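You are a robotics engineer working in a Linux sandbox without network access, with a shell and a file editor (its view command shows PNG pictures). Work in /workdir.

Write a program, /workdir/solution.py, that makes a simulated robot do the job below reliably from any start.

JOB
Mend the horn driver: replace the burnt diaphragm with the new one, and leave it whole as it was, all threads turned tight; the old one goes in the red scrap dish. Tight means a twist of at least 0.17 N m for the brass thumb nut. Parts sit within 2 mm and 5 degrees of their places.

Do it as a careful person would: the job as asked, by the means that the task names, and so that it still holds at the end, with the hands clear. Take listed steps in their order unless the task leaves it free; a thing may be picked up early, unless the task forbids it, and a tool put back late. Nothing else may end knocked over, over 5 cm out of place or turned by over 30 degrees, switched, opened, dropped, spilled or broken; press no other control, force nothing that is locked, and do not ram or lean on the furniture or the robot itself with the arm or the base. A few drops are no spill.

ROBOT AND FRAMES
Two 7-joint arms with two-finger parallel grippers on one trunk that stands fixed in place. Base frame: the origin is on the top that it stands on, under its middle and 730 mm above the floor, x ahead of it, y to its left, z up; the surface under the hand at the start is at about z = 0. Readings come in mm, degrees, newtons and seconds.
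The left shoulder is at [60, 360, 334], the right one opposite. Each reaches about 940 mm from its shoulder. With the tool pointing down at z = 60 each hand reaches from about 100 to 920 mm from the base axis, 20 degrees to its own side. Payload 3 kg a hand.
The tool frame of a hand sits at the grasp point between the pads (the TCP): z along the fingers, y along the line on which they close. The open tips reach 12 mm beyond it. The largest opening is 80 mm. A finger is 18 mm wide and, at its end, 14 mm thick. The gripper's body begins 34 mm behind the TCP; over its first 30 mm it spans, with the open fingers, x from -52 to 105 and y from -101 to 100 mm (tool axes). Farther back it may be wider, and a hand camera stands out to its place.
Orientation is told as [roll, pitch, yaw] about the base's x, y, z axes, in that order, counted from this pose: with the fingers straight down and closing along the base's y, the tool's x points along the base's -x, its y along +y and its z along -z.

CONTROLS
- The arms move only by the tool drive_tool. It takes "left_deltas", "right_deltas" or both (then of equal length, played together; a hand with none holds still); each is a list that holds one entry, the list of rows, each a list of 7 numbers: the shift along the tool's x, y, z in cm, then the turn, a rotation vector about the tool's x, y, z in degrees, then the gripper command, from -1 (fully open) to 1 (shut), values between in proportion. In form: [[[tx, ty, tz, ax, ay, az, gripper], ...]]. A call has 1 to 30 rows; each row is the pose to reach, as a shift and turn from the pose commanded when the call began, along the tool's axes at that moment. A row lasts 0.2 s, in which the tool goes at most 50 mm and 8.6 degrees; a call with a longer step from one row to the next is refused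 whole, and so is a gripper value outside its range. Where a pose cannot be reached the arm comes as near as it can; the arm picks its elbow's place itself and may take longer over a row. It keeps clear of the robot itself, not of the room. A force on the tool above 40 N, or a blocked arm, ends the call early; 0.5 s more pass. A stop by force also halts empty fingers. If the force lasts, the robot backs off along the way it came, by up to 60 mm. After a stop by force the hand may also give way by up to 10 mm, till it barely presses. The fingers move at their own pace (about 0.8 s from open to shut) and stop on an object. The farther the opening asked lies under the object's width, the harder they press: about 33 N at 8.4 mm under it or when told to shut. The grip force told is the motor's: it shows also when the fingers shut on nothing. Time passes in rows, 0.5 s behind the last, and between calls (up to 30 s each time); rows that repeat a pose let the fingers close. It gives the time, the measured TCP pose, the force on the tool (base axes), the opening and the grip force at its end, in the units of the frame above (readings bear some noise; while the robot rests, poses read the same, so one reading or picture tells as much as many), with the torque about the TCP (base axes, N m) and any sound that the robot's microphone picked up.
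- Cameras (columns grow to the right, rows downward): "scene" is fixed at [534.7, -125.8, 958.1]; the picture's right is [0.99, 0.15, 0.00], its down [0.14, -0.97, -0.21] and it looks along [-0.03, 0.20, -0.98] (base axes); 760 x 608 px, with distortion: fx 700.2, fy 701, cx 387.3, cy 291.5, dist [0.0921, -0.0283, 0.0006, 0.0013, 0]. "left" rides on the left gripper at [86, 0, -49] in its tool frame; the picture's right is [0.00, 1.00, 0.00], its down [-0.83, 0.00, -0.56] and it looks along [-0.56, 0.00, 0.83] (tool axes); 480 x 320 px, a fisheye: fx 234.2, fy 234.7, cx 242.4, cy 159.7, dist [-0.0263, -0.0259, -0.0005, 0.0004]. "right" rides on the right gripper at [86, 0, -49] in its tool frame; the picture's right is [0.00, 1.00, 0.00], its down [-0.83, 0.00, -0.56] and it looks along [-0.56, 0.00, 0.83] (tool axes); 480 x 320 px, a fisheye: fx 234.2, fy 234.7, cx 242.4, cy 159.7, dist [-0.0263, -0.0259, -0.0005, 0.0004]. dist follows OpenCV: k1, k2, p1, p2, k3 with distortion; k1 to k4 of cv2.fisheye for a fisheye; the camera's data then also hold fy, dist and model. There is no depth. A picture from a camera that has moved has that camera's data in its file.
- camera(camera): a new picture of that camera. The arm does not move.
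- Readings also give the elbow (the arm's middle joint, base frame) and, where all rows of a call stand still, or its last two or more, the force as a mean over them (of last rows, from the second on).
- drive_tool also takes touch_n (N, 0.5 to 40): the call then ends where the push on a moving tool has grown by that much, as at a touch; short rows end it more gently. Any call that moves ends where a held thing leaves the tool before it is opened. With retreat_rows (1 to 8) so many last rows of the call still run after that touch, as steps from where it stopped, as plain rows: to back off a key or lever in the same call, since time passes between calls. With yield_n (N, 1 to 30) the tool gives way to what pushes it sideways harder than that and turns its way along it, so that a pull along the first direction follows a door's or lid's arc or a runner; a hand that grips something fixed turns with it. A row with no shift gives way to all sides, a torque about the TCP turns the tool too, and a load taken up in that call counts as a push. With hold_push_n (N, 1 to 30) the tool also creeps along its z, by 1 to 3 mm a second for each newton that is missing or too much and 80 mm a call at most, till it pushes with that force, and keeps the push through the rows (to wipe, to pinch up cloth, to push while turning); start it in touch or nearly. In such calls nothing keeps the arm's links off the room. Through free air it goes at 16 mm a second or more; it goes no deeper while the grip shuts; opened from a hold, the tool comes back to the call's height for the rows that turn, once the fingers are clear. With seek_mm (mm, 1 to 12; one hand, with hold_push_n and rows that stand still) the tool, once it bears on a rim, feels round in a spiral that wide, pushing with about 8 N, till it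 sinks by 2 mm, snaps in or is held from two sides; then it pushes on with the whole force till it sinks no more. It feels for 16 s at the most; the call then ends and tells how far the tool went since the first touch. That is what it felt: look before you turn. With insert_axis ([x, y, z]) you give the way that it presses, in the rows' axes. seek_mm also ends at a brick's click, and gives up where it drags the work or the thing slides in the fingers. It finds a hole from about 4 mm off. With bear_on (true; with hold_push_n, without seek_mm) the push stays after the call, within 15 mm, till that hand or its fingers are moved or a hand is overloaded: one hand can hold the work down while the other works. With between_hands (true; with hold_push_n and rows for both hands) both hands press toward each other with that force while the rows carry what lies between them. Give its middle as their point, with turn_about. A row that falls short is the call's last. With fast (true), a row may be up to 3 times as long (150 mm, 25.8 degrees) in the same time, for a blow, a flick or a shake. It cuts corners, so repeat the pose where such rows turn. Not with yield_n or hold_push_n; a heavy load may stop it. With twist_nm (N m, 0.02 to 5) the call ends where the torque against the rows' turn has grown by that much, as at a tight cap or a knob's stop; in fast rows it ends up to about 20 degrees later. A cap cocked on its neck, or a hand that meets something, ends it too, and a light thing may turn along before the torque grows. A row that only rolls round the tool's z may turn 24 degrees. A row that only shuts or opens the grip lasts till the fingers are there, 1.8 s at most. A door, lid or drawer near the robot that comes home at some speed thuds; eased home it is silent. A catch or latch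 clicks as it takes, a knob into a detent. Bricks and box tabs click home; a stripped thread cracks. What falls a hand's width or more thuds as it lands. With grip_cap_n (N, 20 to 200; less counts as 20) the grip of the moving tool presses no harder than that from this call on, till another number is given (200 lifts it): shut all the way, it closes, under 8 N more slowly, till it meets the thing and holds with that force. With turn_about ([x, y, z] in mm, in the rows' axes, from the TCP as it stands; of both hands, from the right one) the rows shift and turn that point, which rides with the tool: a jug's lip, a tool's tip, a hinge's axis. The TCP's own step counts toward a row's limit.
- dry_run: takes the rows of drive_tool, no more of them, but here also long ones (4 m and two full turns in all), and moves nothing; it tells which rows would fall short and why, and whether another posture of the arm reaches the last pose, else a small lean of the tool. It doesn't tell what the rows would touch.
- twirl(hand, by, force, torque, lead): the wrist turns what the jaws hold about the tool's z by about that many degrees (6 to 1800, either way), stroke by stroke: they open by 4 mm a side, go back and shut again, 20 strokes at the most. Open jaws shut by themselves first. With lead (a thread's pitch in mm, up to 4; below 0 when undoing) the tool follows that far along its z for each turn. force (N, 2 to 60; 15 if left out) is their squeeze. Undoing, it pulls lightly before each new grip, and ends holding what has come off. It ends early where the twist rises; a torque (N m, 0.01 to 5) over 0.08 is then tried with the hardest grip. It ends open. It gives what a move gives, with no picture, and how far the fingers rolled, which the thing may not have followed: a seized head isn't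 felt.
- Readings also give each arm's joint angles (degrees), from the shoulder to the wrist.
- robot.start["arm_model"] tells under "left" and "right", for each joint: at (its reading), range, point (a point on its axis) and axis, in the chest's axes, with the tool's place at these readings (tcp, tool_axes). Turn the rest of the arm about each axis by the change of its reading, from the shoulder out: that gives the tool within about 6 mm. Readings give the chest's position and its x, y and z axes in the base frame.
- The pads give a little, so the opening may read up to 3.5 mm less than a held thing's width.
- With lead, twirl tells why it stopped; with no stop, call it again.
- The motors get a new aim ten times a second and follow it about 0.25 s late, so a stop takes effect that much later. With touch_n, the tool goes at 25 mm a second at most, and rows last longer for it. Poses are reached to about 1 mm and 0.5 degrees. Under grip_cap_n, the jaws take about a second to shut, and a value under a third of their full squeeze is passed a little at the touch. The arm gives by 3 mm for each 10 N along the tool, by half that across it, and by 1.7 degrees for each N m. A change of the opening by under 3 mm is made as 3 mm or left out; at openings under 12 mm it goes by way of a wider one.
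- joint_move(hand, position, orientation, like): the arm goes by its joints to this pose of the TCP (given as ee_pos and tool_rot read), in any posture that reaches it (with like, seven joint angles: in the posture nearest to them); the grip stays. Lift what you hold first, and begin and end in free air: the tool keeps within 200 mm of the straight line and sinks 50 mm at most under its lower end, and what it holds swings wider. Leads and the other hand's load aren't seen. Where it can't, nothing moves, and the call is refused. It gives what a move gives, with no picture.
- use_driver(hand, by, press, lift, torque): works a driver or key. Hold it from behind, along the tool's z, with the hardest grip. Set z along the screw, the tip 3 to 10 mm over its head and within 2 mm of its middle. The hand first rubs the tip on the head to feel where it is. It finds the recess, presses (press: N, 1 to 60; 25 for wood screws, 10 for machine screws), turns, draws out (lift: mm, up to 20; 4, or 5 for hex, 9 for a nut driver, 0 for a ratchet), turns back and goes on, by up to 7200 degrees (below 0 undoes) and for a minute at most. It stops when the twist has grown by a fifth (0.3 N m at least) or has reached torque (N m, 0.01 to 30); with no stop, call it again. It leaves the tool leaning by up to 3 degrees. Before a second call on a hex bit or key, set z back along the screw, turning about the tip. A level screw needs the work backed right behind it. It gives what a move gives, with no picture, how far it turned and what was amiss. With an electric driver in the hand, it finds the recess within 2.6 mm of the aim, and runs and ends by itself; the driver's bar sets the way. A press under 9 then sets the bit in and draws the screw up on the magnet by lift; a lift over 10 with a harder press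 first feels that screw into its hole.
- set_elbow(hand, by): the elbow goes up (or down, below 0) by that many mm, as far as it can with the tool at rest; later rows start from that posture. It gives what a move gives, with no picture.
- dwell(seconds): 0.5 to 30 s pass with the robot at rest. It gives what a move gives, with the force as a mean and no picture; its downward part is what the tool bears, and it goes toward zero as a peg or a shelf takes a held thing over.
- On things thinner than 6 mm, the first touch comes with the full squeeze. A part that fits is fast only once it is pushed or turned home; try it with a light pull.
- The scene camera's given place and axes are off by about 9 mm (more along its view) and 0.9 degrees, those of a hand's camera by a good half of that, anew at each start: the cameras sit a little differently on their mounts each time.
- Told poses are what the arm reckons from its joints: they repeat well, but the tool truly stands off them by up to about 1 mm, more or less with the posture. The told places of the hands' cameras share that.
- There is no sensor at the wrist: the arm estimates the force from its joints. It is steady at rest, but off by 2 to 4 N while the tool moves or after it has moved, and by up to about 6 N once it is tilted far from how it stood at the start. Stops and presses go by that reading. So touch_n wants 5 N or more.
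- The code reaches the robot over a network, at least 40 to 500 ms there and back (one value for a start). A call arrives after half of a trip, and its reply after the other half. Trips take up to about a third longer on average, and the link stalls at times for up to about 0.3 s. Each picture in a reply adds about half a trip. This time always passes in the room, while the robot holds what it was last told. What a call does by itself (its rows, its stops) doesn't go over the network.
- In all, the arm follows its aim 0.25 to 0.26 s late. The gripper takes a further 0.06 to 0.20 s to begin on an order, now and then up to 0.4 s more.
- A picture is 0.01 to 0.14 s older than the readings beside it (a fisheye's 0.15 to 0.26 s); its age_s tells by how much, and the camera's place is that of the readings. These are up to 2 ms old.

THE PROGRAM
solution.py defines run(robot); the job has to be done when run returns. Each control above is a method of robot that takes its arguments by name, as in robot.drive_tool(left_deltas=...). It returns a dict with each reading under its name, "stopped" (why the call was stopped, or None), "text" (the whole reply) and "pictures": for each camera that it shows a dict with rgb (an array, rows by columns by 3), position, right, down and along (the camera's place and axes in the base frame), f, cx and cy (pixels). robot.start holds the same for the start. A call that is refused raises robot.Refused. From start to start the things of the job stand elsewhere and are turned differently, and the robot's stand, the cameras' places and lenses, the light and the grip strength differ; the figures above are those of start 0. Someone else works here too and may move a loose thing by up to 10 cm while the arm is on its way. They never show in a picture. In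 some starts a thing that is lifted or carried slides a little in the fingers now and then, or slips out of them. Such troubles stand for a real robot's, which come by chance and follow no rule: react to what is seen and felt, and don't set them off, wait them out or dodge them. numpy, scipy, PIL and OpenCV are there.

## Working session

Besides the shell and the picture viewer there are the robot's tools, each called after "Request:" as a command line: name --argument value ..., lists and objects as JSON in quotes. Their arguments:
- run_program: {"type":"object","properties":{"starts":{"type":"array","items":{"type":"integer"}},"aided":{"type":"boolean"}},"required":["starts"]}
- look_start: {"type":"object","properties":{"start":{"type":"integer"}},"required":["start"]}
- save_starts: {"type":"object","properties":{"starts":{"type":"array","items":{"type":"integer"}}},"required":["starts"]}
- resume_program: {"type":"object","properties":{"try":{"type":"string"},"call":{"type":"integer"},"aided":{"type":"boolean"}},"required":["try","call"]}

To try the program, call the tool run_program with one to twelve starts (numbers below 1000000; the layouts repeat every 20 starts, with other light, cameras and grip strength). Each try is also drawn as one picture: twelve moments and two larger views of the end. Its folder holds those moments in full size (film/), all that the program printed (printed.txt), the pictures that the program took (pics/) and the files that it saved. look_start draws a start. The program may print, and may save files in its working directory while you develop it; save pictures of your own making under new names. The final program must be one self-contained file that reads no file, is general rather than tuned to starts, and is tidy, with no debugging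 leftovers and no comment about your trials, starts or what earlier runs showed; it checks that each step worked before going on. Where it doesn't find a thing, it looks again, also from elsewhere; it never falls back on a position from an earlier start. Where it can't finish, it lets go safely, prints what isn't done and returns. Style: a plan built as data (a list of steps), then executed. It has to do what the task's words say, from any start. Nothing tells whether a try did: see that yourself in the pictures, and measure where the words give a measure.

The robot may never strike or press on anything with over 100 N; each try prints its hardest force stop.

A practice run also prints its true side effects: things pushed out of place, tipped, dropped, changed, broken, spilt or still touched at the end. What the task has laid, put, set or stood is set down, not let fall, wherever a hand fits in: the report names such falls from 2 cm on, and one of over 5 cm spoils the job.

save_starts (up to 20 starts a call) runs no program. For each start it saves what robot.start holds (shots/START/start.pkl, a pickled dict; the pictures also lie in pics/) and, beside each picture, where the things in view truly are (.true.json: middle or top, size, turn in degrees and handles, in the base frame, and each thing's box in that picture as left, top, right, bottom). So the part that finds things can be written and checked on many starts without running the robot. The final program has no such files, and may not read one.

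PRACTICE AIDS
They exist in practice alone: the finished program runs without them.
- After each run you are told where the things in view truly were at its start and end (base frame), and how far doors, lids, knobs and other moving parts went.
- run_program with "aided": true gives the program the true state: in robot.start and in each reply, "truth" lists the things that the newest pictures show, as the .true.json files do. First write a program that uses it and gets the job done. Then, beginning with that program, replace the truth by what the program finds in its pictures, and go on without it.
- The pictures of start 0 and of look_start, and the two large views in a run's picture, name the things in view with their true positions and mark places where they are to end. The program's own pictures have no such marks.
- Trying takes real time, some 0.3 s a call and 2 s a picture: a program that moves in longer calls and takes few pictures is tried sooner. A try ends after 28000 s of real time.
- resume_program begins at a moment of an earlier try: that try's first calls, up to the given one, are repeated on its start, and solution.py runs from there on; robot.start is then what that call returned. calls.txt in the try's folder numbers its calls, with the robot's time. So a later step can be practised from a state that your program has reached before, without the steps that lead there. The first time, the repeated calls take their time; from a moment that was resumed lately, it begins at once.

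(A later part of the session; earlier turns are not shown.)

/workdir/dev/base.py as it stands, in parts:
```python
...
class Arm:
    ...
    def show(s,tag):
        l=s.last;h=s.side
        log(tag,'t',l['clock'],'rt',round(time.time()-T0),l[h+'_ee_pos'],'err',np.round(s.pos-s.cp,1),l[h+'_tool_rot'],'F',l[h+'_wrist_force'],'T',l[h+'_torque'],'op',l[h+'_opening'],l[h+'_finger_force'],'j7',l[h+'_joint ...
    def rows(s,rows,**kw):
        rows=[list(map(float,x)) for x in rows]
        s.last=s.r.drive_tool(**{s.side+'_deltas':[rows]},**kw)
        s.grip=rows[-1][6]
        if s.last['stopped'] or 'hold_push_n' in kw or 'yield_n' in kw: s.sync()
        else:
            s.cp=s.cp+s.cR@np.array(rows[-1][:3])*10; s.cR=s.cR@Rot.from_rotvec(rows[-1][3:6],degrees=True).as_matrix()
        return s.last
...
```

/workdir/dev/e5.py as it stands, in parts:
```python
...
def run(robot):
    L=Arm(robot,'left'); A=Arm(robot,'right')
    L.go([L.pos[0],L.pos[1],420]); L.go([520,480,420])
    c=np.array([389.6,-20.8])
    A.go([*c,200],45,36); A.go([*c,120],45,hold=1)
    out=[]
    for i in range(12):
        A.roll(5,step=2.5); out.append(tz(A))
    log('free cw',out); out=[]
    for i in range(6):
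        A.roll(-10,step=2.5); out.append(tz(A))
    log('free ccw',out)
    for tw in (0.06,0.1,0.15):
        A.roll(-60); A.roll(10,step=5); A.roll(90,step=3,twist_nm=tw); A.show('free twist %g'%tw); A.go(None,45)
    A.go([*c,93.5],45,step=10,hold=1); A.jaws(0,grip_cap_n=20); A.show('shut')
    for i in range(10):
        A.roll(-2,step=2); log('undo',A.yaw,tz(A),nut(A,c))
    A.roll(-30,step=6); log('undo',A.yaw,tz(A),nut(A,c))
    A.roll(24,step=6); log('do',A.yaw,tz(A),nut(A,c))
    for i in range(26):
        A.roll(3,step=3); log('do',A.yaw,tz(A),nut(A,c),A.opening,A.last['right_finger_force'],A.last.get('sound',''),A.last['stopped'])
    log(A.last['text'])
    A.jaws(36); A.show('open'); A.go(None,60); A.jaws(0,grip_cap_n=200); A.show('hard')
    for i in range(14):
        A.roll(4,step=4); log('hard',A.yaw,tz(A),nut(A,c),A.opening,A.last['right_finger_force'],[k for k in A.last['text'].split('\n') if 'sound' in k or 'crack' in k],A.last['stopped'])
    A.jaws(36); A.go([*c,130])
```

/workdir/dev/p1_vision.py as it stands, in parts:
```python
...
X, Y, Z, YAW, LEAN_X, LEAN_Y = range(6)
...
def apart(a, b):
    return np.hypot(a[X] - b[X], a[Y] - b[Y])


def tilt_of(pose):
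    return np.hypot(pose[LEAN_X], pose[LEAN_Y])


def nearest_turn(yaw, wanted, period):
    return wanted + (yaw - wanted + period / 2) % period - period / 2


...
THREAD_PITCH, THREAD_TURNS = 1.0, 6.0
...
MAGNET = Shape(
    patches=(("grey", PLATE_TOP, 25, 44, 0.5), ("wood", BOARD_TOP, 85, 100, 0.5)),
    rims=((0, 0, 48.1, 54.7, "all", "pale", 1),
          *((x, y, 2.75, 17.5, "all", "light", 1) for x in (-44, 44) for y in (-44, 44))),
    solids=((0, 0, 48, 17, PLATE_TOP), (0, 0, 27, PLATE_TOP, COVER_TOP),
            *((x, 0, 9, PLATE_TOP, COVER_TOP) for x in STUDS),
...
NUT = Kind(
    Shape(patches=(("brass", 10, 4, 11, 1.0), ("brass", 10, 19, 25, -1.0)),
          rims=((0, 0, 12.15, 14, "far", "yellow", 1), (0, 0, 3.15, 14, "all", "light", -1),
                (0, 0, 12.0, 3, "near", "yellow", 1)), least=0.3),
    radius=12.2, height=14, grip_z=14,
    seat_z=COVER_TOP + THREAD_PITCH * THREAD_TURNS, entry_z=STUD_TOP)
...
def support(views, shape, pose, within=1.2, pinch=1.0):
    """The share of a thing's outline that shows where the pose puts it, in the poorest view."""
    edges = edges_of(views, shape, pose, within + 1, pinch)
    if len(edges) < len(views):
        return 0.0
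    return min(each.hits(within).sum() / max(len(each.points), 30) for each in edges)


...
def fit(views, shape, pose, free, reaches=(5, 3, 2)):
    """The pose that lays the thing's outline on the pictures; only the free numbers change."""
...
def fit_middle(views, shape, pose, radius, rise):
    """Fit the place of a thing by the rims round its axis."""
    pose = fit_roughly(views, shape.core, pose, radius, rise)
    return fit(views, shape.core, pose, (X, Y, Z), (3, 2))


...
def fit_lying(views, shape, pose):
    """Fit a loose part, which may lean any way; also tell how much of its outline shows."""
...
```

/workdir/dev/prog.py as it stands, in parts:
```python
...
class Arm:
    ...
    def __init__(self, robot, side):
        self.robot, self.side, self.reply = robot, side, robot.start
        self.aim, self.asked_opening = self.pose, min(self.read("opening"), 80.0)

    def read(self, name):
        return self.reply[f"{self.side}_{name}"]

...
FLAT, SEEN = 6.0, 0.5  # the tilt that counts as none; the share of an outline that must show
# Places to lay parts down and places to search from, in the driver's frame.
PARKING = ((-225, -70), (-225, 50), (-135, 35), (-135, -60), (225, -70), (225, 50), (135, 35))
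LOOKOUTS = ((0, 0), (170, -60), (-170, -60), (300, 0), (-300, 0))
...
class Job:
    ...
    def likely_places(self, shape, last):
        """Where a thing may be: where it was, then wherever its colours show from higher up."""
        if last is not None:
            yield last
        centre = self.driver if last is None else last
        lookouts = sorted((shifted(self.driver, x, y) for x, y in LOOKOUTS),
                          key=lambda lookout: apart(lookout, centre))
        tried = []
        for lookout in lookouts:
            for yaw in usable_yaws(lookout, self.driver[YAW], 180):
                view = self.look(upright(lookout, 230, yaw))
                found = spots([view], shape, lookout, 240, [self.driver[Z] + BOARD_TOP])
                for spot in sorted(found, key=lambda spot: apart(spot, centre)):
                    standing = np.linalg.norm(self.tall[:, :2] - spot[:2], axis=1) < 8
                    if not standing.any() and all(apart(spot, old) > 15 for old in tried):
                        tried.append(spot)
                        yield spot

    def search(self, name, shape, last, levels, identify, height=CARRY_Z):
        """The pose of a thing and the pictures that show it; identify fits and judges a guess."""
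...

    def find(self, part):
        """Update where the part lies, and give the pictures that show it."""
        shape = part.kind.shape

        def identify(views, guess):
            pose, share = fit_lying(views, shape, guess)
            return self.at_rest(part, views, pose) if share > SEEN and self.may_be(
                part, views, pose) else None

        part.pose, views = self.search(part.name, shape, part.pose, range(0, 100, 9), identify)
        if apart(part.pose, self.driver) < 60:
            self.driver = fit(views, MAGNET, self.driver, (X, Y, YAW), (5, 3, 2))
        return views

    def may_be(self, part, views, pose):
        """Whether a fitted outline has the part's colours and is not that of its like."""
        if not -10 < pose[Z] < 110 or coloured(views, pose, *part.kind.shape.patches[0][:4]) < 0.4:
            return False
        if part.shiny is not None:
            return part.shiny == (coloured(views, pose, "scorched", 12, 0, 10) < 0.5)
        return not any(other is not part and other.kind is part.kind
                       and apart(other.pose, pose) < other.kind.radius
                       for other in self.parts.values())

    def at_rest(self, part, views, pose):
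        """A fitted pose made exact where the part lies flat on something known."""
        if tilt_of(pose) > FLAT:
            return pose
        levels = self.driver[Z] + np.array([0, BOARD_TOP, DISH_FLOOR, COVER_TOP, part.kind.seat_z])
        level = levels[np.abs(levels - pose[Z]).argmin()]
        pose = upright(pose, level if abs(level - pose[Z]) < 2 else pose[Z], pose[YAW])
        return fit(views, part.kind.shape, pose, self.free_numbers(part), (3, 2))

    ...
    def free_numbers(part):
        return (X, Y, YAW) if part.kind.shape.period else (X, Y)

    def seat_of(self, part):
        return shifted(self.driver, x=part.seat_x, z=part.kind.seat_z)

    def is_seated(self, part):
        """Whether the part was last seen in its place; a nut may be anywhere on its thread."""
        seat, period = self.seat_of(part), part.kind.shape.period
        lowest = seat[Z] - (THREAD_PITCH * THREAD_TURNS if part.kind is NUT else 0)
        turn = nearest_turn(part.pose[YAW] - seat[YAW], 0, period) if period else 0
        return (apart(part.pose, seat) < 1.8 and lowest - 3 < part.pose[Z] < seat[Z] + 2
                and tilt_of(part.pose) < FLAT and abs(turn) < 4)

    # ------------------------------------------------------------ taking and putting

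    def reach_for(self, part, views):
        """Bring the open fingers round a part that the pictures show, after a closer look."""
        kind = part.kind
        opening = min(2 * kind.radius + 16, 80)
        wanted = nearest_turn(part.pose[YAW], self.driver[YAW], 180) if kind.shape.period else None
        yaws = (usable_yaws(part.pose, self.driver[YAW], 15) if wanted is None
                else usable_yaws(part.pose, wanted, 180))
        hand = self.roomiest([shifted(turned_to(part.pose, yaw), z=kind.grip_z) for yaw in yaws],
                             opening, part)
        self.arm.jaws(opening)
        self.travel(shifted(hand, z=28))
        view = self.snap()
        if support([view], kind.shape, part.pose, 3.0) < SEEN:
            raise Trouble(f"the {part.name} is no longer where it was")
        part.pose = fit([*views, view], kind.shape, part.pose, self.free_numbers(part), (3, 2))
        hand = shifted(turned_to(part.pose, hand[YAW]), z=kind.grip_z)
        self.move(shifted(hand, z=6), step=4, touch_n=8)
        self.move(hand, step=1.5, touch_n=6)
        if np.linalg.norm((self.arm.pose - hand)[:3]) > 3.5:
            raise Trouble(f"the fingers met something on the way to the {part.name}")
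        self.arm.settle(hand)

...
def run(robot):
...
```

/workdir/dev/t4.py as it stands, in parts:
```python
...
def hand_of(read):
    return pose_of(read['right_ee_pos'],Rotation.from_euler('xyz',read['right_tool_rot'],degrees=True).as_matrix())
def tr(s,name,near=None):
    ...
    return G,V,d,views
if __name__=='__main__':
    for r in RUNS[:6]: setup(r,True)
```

View /workdir/pics/s.png

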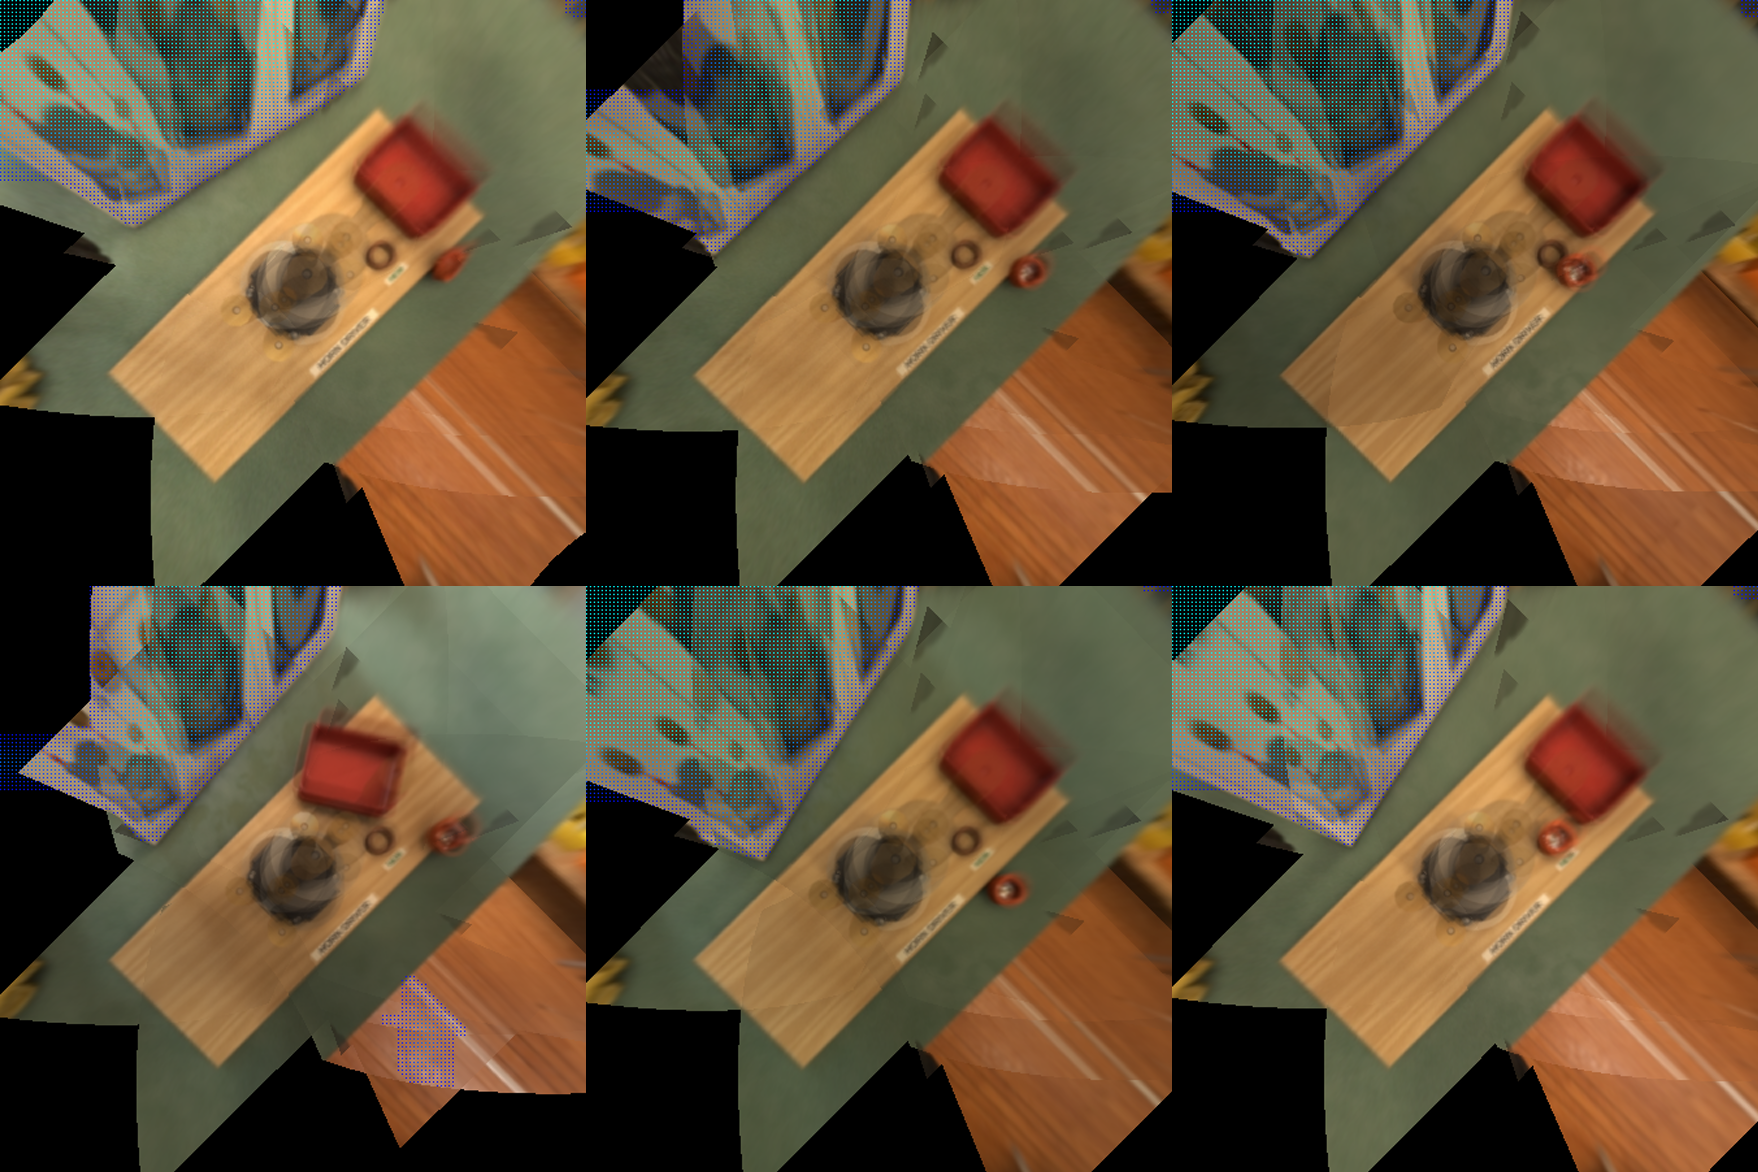

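```bash
cd /workdir/dev && python3 - <<'EOF'
s=open('p2_job.py').read()
def rep(a,b):
    global s
    assert s.count(a)==1,a
    s=s.replace(a,b)
a=s.index('    def find(self, part):'); b=s.index('    def may_be(')
s=s[:a]+'''    def find(self, part):
        """Update where the part lies, and give the pictures that show it."""
        shape = part.kind.shape

        def identify(views, guess):
            if apart(guess, self.seat_of(part)) < 12:
                self.driver = fit(views, MAGNET, self.driver, (X, Y, YAW))
                pose = fit_middle(views, shape, self.seat_of(part), 4, 6)
                if (self.in_seat(part, pose) and support(views, shape.core, pose) > SEEN
                        and self.may_be(part, views, pose)):
                    return self.at_rest(part, views, pose)
            pose, share = fit_lying(views, shape, guess)
            if share > SEEN and self.may_be(part, views, pose):
                return self.at_rest(part, views, pose)
            return None

        part.pose, views = self.search(part.name, shape, part.pose, range(0, 100, 9), identify)
        return views

'''+s[b:]
a=s.index('        return fit(views, part.kind.shape, pose, self.free_numbers'); b=s.index('    def seat_of(')
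s=s[:a]+'''        return self.refit(part, views, pose)

    def shape_at(self, part, pose):
        """In the driver only a part's round middle stands out."""
        return part.kind.shape.core if self.in_seat(part, pose) else part.kind.shape

    def refit(self, part, views, pose):
        shape = self.shape_at(part, pose)
        return fit(views, shape, pose, (X, Y, YAW) if shape.period else (X, Y), (3, 2))

'''+s[b:]
a=s.index('    def is_seated('); b=s.index('    # ------------------------------------------------------------ taking')
s=s[:a]+'''    def in_seat(self, part, pose):
        """Whether the pose is the part's place; a nut may be anywhere on its thread."""
        seat, period = self.seat_of(part), part.kind.shape.period
        lowest = seat[Z] - (THREAD_PITCH * THREAD_TURNS if part.kind is NUT else 0)
        turn = nearest_turn(pose[YAW] - seat[YAW], 0, period) if period else 0
        return (apart(pose, seat) < 1.8 and lowest - 3 < pose[Z] < seat[Z] + 2
                and tilt_of(pose) < FLAT and abs(turn) < 4)

    def is_seated(self, part):
        return self.in_seat(part, part.pose)

'''+s[b:]
rep('''support([view], kind.shape, part.pose, 3.0)''','''support([view], self.shape_at(part, part.pose), part.pose, 3.0)''')
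rep('''fit([*views, view], kind.shape, part.pose, self.free_numbers(part), (3, 2))''','''self.refit(part, [*views, view], part.pose)''')
rep('''PARKING = ((-225, -70), (-225, 50), (-135, 35), (-135, -60), (225, -70), (225, 50), (135, 35))''','''PARKING = ((-225, -62), (-225, 25), (-135, 20), (-135, -62), (225, -62), (225, 25), (135, 20))''')
rep('''                    standing = np.linalg.norm(self.tall[:, :2] - spot[:2], axis=1) < 8
                    if not standing.any() and all(apart(spot, old) > 15 for old in tried):''','''                    standing = np.linalg.norm(self.tall[:, :2] - spot[:2], axis=1) < 8
                    if not standing.any() and all(apart(spot, old) > 15 for old in tried):''')
open('p2_job.py','w').write(s)
EOF
cat p1_vision.py p2_job.py > prog.py
cat > mock.py <<'EOF'
"""Crude stand-in for the robot: checks program logic only."""
import numpy as np, cv2, sys, time, pickle
from scipy.spatial.transform import Rotation as Rot
DOWN=np.diag([-1.,1.,-1.])
def Rz(a): return Rot.from_euler('z',a,degrees=True).as_matrix()
WOOD=np.array([.3,.52,4.9])
def col(r,y,l):
    t=WOOD+[r,y,l]; c=np.exp([t[0],0,-t[1]]); return np.clip(c/c.mean()*np.exp(t[2])-5,0,255)
C=dict(wood=col(0,0,0),mat=col(-.35,-.2,-.37),brass=col(.14,.57,-.7),black=col(-.15,-.35,-1.15),base=col(-.15,-.35,-1.4),plate=col(-.14,-.26,-.25),felt=col(-.13,-.24,0),ring=col(.6,.14,-.45),
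       burnt=col(.13,-.14,-1.8),dome=col(-.09,-.25,-.2),dish=col(.74,-.23,-.45),rim=col(.7,-.23,-.7),hole=col(0,0,-2.3),steel=col(-.14,-.26,0.1),paper=col(-.13,-.25,-.1),finger=col(-.15,-.35,-1.8),stand=col(.14,-.05,-.5))
def cyl(x,y,r,z0,z1,c): return ('c',x,y,r,z0,z1,C[c])
def box(x0,x1,y0,y1,z0,z1,c): return ('b',np.array([x0,y0,z0]),np.array([x1,y1,z1]),C[c])
class Body:
    def __init__(s,name,prims,p,R,r=0,h=0): s.name,s.prims,s.p,s.R,s.r,s.h=name,prims,np.array(p,float),R,r,h; s.turns=None
def hit(prim,o,d):
    with np.errstate(all='ignore'):
        if prim[0]=='b':
            t0=(prim[1]-o)/d; t1=(prim[2]-o)/d; lo=np.minimum(t0,t1); a=lo.max(1); b=np.maximum(t0,t1).min(1); top=lo.argmax(1)==2
        else:
            _,x,y,r,z0,z1,_=prim; q=o[:2]-[x,y]; A=(d[:,:2]**2).sum(1); B=d[:,:2]@q; D=np.sqrt(B*B-A*(q@q-r*r))
            za,zb=(z0-o[2])/d[:,2],(z1-o[2])/d[:,2]; zl=np.minimum(za,zb); s0=(-B-D)/A
            a=np.maximum(s0,zl); b=np.minimum((-B+D)/A,np.maximum(za,zb)); top=zl>s0
        return np.where((a<b)&(a>0),a,np.inf),top
class Mock:
    class Refused(Exception): pass
    def __init__(s,seed=0,new=(563,27,9,0),dish=(575,158,45),events=()):
        s.rng=np.random.default_rng(seed); s.events=list(events); s.clock=0; s.calls=0; s.pics=0
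        D=np.array([417,7,0.]); R=Rz(45); s.D,s.DR=D,R
        s.fixed=[Body('table',[box(-900,900,-230,900,-30,0,'mat')],D,R),
          Body('board',[box(-275,275,-115,105,0,9,'wood'),cyl(125,-50,19,9,16,'stand')],D,R),
          Body('driver',[box(-52,52,-52,52,9,17,'base'),cyl(0,0,48.1,17,50,'base'),cyl(0,0,48.1,50,54.8,'plate'),cyl(0,0,13.6,50,54.9,'hole')]+[cyl(x,y,2.75,17,17.5,'steel') for x in(-44,44) for y in(-44,44)]+[cyl(x,0,2.3,55,92,'steel') for x in(-39,39)],D,R),
          Body('leaflet',[box(-200,200,0,3,0,300,'paper')],D+R@[60,180,0],R@Rot.from_euler('x',-28,degrees=True).as_matrix())]
        s.dish=Body('dish',[box(-47,47,-65,65,9,13,'dish'),box(-47.5,-42,-65,65,9,31,'rim'),box(42,47.5,-65,65,9,31,'rim'),box(-47,47,-65,-60,9,31,'rim'),box(-47,47,60,65,9,31,'rim')],[dish[0],dish[1],0],Rz(dish[2]))
        nut=[cyl(0,0,12.15,3,14,'brass'),cyl(0,0,7,0,3,'brass'),cyl(0,0,3.15,-.05,14.05,'hole')]
        dia=lambda c:[cyl(0,0,21.8,6,17,'ring'),cyl(0,0,13,0,6,'stand'),cyl(0,0,15.4,7,17.05,c)]
        s.parts={b.name:b for b in [Body('n0',nut,D+R@[-39,0,79],R,12.2,14),Body('n1',nut,D+R@[39,0,79],R,12.2,14),
          Body('cover',[cyl(0,0,26.8,0,24,'black'),box(-39,39,-8,8,0,24,'black')]+[cyl(x,0,8.85,0,24,'black') for x in(-39,39)]+[cyl(x,0,3.2,-.05,24.05,'hole') for x in(-39,39)],D+[0,0,55],R,26.8,24),
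          Body('pad',[cyl(0,0,20.1,3.5,12,'felt'),cyl(0,0,15,0,4,'felt')],D+[0,0,63],R,20.1,12),Body('burnt',dia('burnt'),D+[0,0,49],R,22,17),
          Body('new',dia('dome'),new[:3],Rot.from_rotvec(R[:,0]*new[3],degrees=True).as_matrix(),22,17)]}
        for n in('n0','n1'): s.parts[n].turns=6.02
        s.p={'right':np.array([520,-200,310.]),'left':np.array([540,240,320.])}; s.R={k:DOWN.copy() for k in s.p}; s.open={k:80. for k in s.p}
        s.held=None; s.force=0; s.tz=0; s.carry=0
        s.mount=s.rng.normal(0,1,6)*[2,1.5,7,.4,.4,.3]
        u,v=np.meshgrid(np.arange(480),np.arange(320)); x,y=(u-242.4)/234.2,(v-159.7)/234.7; r=np.hypot(x,y)+1e-9; s.k=[-0.0263,-0.0259,-0.0005,0.0004]
        th=np.linspace(0,1.45,500); a=np.interp(r,th*np.polyval(s.k[::-1]+[1],th**2),th); s.rays=np.stack([np.sin(a)*x/r,np.sin(a)*y/r,np.cos(a)],-1)
        s.start=s.reply(None)
    def reply(s,stopped):
        o=dict(stopped=stopped,clock=round(s.clock,1),text='',pictures={})
        for k in s.p:
            o.update({k+'_ee_pos':(s.p[k]+s.rng.normal(0,.1,3)).round(1).tolist(),k+'_tool_rot':Rot.from_matrix(s.R[k]@DOWN).as_euler('xyz',degrees=True).round(1).tolist(),k+'_opening':round(s.open[k],1),
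                      k+'_finger_force':s.force,k+'_torque':[0,0,s.tz],k+'_wrist_force':[0,0,0],k+'_joint angles':[0]*7})
        return o
    def camera(s,camera):
        s.pics+=1
        if camera=='scene':
            A=Rot.from_matrix(np.array([[0.99,0.15,0],[0.14,-0.97,-0.21],[-0.03,0.2,-0.98]]).T).as_matrix(); e=np.array([534.7,-125.8,958.1]); u,v=np.meshgrid(np.arange(760),np.arange(608))
            rays=np.stack([(u-380)/700,(v-300)/700,1+0*u],-1); pic=dict(f=700,fy=700,cx=380,cy=300,dist=[0]*5,model='radial'); te,tA=e+5,A; fingers=[]
        else:
            R=s.R['right']; A=R@Rot.from_matrix(np.array([[0,1,0],[-.83,0,-.56],[-.56,0,.83]]).T).as_matrix(); e=s.p['right']+R@[86,0,-49]; rays=s.rays
            pic=dict(f=234.2,fy=234.7,cx=242.4,cy=159.7,dist=s.k,model='fisheye'); te,tA=e+A@s.mount[:3],A@Rot.from_rotvec(s.mount[3:],degrees=True).as_matrix()
            w=s.open['right']/2; fingers=[Body('f',[box(-9,9,w,w+14,-40,8.9,'finger'),box(-9,9,-w-14,-w,-40,8.9,'finger')],s.p['right'],R)]
        d=rays.reshape(-1,3)@tA.T; d/=np.linalg.norm(d,axis=1)[:,None]; best=np.full(len(d),np.inf); im=np.tile(col(.35,.1,-.3),(len(d),1))
        for b in s.fixed+[s.dish]+list(s.parts.values())+fingers:
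            rad=110 if b.name in('driver','dish','f') else 60 if b.r else 1e5; c=b.p-te; n=np.linalg.norm(c)
            idx=np.flatnonzero(d@c/n>np.sqrt(1-rad**2/n**2)) if n>rad else np.arange(len(d))
            o=(te-b.p)@b.R; dl=d[idx]@b.R
            for prim in b.prims:
                t,top=hit(prim,o,dl); m=t<best[idx]; best[idx[m]]=t[m]; im[idx[m]]=prim[-1]*np.where(top[m],1,.8)[:,None]
        im=cv2.GaussianBlur(im.reshape(rays.shape).astype(np.float32),(0,0),.8)+s.rng.normal(0,1.5,rays.shape)
        pic.update(rgb=np.clip(im,0,255).astype(np.uint8),position=e,right=A[:,0],down=A[:,1],along=A[:,2])
        return dict(stopped=None,pictures={camera:pic},text='')
    def floor(s,b,seek=False):
        q=(b.p-s.D)@s.DR; tol=4 if seek else 1.2
        if b.name[0]=='n' and b.name!='new':
            for x in(-39,39):
                e=np.hypot(q[0]-x,q[1])
                if e<tol: return 85,s.D+s.DR@[x,0,0]
                if e<12: return 92,None
        elif np.hypot(*q[:2])<30:
            z,entry=dict(cover=(55,92),pad=(63,66),new=(49,55),burnt=(49,55))[b.name]
            return (z,s.D) if np.hypot(*q[:2])<tol else (entry,None)
        if (np.abs(((b.p-s.dish.p)@s.dish.R)[:2])<[40,58]).all(): return 13,None
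        return (9 if abs(q[0])<275 and abs(q[1]+5)<110 else 0),None
    def drive_tool(s,left_deltas=None,right_deltas=None,**kw):
        k='left' if left_deltas else 'right'; rows=np.array((left_deltas or right_deltas)[0],float); s.calls+=1
        assert 1<=len(rows)<=30 and np.abs(rows[:,6]).max()<=1
        p0,R0=s.p[k].copy(),s.R[k].copy(); prev=np.zeros(7); stopped=None
        for row in rows:
            st=np.abs(row-prev); roll=st[3:5].max()<1e-3 and st[:2].max()<1e-3
            if np.linalg.norm(st[:3])>5 or np.linalg.norm(st[3:6])>(24 if roll else 8.6): raise s.Refused('step %s'%st)
            prev=row
        s.clock+=.7
        for row in rows:
            s.clock+=.2; p=p0+R0@row[:3]*10; R=R0@Rot.from_rotvec(row[3:6],degrees=True).as_matrix(); want=40*(1-row[6]); b=s.held
            dy=Rot.from_matrix(R@s.R[k].T).as_rotvec(degrees=True)[2]; moved=np.linalg.norm(p-s.p[k])
            if k=='left': s.p[k],s.R[k],s.open[k]=p,R,want; continue
            if b is not None and b.turns is not None:
                if p[2]>s.p[k][2]+.5 and 'touch_n' in kw: stopped='touch'; break
                b.turns=min(6.06,b.turns-dy/360); b.p[2]=85-min(6,b.turns); s.tz=.35 if b.turns>6.05 and dy<0 else s.tz
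                if b.turns<0: b.turns=None; s.rel=(R.T@(b.p-p),R.T@b.R)
            elif b is not None:
                old=b.p.copy(); b.p=p+R@s.rel[0]; b.R=R@s.rel[1]; z,c=s.floor(b,'seek_mm' in kw)
                if 'seek_mm' in kw and c is not None: p=p+np.r_[c[:2],z]-b.p; b.p=np.r_[c[:2],z]; s.p[k]=p; stopped='sank'; break
                if b.p[2]<z-.3 and b.p[2]<old[2]-1e-3:
                    if 'touch_n' not in kw: print('   !! crash',b.name)
                    p=p+[0,0,z-b.p[2]]; b.p[2]=z; s.p[k],s.R[k]=p,R; stopped='touch'; break
                if c is not None and abs(b.p[2]-z)<1 and z==85 and dy<-1: b.turns=0.
                s.carry+=moved
            s.p[k],s.R[k]=p,R
            for e in s.events[:]:
                if e(s): s.events.remove(e)
            if b is not None and s.held is None: s.open[k]=want; stopped='left the tool'; break
            if b is not None and want>2*b.r:
                s.held=None; s.tz=0; s.force=0
                if b.turns is None:
                    z,c=s.floor(b)
                    if b.p[2]-z>3: print('   !! fell',b.name,b.p[2]-z)
                    b.p[2]=z
                    if c is not None: b.p[:2]=c[:2]; b.turns=0. if z==85 else None
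            if s.held is None:
                s.open[k]=want; s.force=20 if want<1 else 0
                for c in sorted(s.parts.values(),key=lambda c:-c.p[2]):
                    q=R.T@(c.p+c.R@[0,0,c.h]-p)
                    if np.hypot(*q[:2])<6 and -12<q[2]<8 and want<2*c.r:
                        s.held=c; s.open[k]=2*c.r-.3 if c.name!='pad' else want+3; s.force=20; s.carry=0
                        if c.turns is None: c.p=c.p-R[:,1]*q[1]
                        s.rel=(R.T@(c.p-p),R.T@c.R); break
        return s.reply(stopped)
    def report(s):
        print('clock %.0f calls %d pics %d'%(s.clock,s.calls,s.pics),{n:(((b.p-s.D)@s.DR).round(1).tolist(),b.turns) for n,b in s.parts.items()})
def drop(name,after,to,skip=0):
    st=dict(n=skip,last=None)
    def e(s):
        b=s.held
        if b is not None and b.name==name and b.turns is None and s.carry>after:
            if st['n']: st['n']-=1; s.carry=-1e9; return False
            s.held=None; s.force=0; b.p=b.p+[*to,0]; b.R=Rz(s.rng.uniform(0,360)); b.p[2]=s.floor(b)[0]; print('   EVENT drop',name,((b.p-s.D)@s.DR).round()); return True
    return e
def slide(name,mm,skip=0):
    st=dict(n=skip)
    def e(s):
        if s.held is not None and s.held.name==name and s.held.turns is None and s.carry>60:
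            if st['n']: st['n']-=1; s.carry=-1e9; return False
            s.rel=(s.rel[0]+[0,0,mm],s.rel[1]); print('   EVENT slide',name); return True
    return e
def shove(name,by,within,t0=0):
    def e(s):
        b=s.dish if name=='dish' else s.parts[name]
        if s.clock>t0 and s.held is not b and np.linalg.norm(s.p['right']-b.p)<within:
            b.p=b.p+[*by,0]
            if name!='dish': b.R=np.eye(3); b.p[2]=s.floor(b)[0]
            print('   EVENT shove',name,((b.p-s.D)@s.DR).round()); return True
    return e
if __name__=='__main__':
    import prog
    case=sys.argv[1]
    m={'a':lambda:Mock(0),'b':lambda:Mock(1,new=(633-3,47+3,5.7,31),dish=(492,151,77),events=[slide('new',5),slide('n0',5,1)]),
       'c':lambda:Mock(2,new=(541,60,10,0),events=[drop('n0',200,(10,-30)),drop('cover',200,(0,-20),1),drop('new',120,(20,-70)),shove('pad',(30,-80),70,300),shove('dish',(-60,30),170)])}[case]()
    t=time.time(); prog.run(m); m.report(); print('real',time.time()-t)
EOF
(timeout 560 python3 mock.py a > /tmp/a.log 2>&1 & timeout 560 python3 mock.py b > /tmp/b.log 2>&1; wait; cat /tmp/a.log /tmp/b.log)
```

```text
park cover: the fingers did not get hold of the cover
   !! fell pad 119.10002596963315
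park felt pad: the fingers did not get hold of the felt pad
park felt pad: the fingers did not get hold of the felt pad
park felt pad: the felt pad is no longer where it was
park felt pad: the fingers did not get hold of the felt pad
park felt pad: the fingers did not get hold of the felt pad
Not done: park felt pad, scrap burnt diaphragm, seat new diaphragm, seat felt pad, seat cover, seat near nut, tighten near nut, seat far nut, tighten far nut, inspect burnt diaphragm
clock 468 calls 165 pics 61 {'n0': ([-225.2, -62.1, 9.0], None), 'n1': ([-224.7, 25.0, 9.0], None), 'cover': ([-134.8, 19.9, 9.0], None), 'pad': ([30.1, -0.0, 9.0], None), 'burnt': ([0.0, 0.0, 49.0], None), 'new': ([117.4, -89.1, 9.0], None)}
real 75.32091641426086
park cover: the fingers did not get hold of the cover
   !! fell pad 119.20002593567045
park felt pad: the felt pad was not found
park felt pad: the felt pad was not found
park felt pad: the felt pad was not found
park felt pad: the felt pad is no longer where it was
park felt pad: the felt pad is no longer where it was
Not done: park felt pad, scrap burnt diaphragm, seat new diaphragm, seat felt pad, seat cover, seat near nut, tighten near nut, seat far nut, tighten far nut, inspect burnt diaphragm
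clock 752 calls 234 pics 144 {'n0': ([-224.9, -62.5, 9.0], None), 'n1': ([-224.7, 25.4, 9.0], None), 'cover': ([-135.1, 20.0, 9.0], None), 'pad': ([30.1, 0.1, 9.0], None), 'burnt': ([0.0, 0.0, 49.0], None), 'new': ([181.0, -120.2, 5.7], None)}
real 191.72238850593567
```

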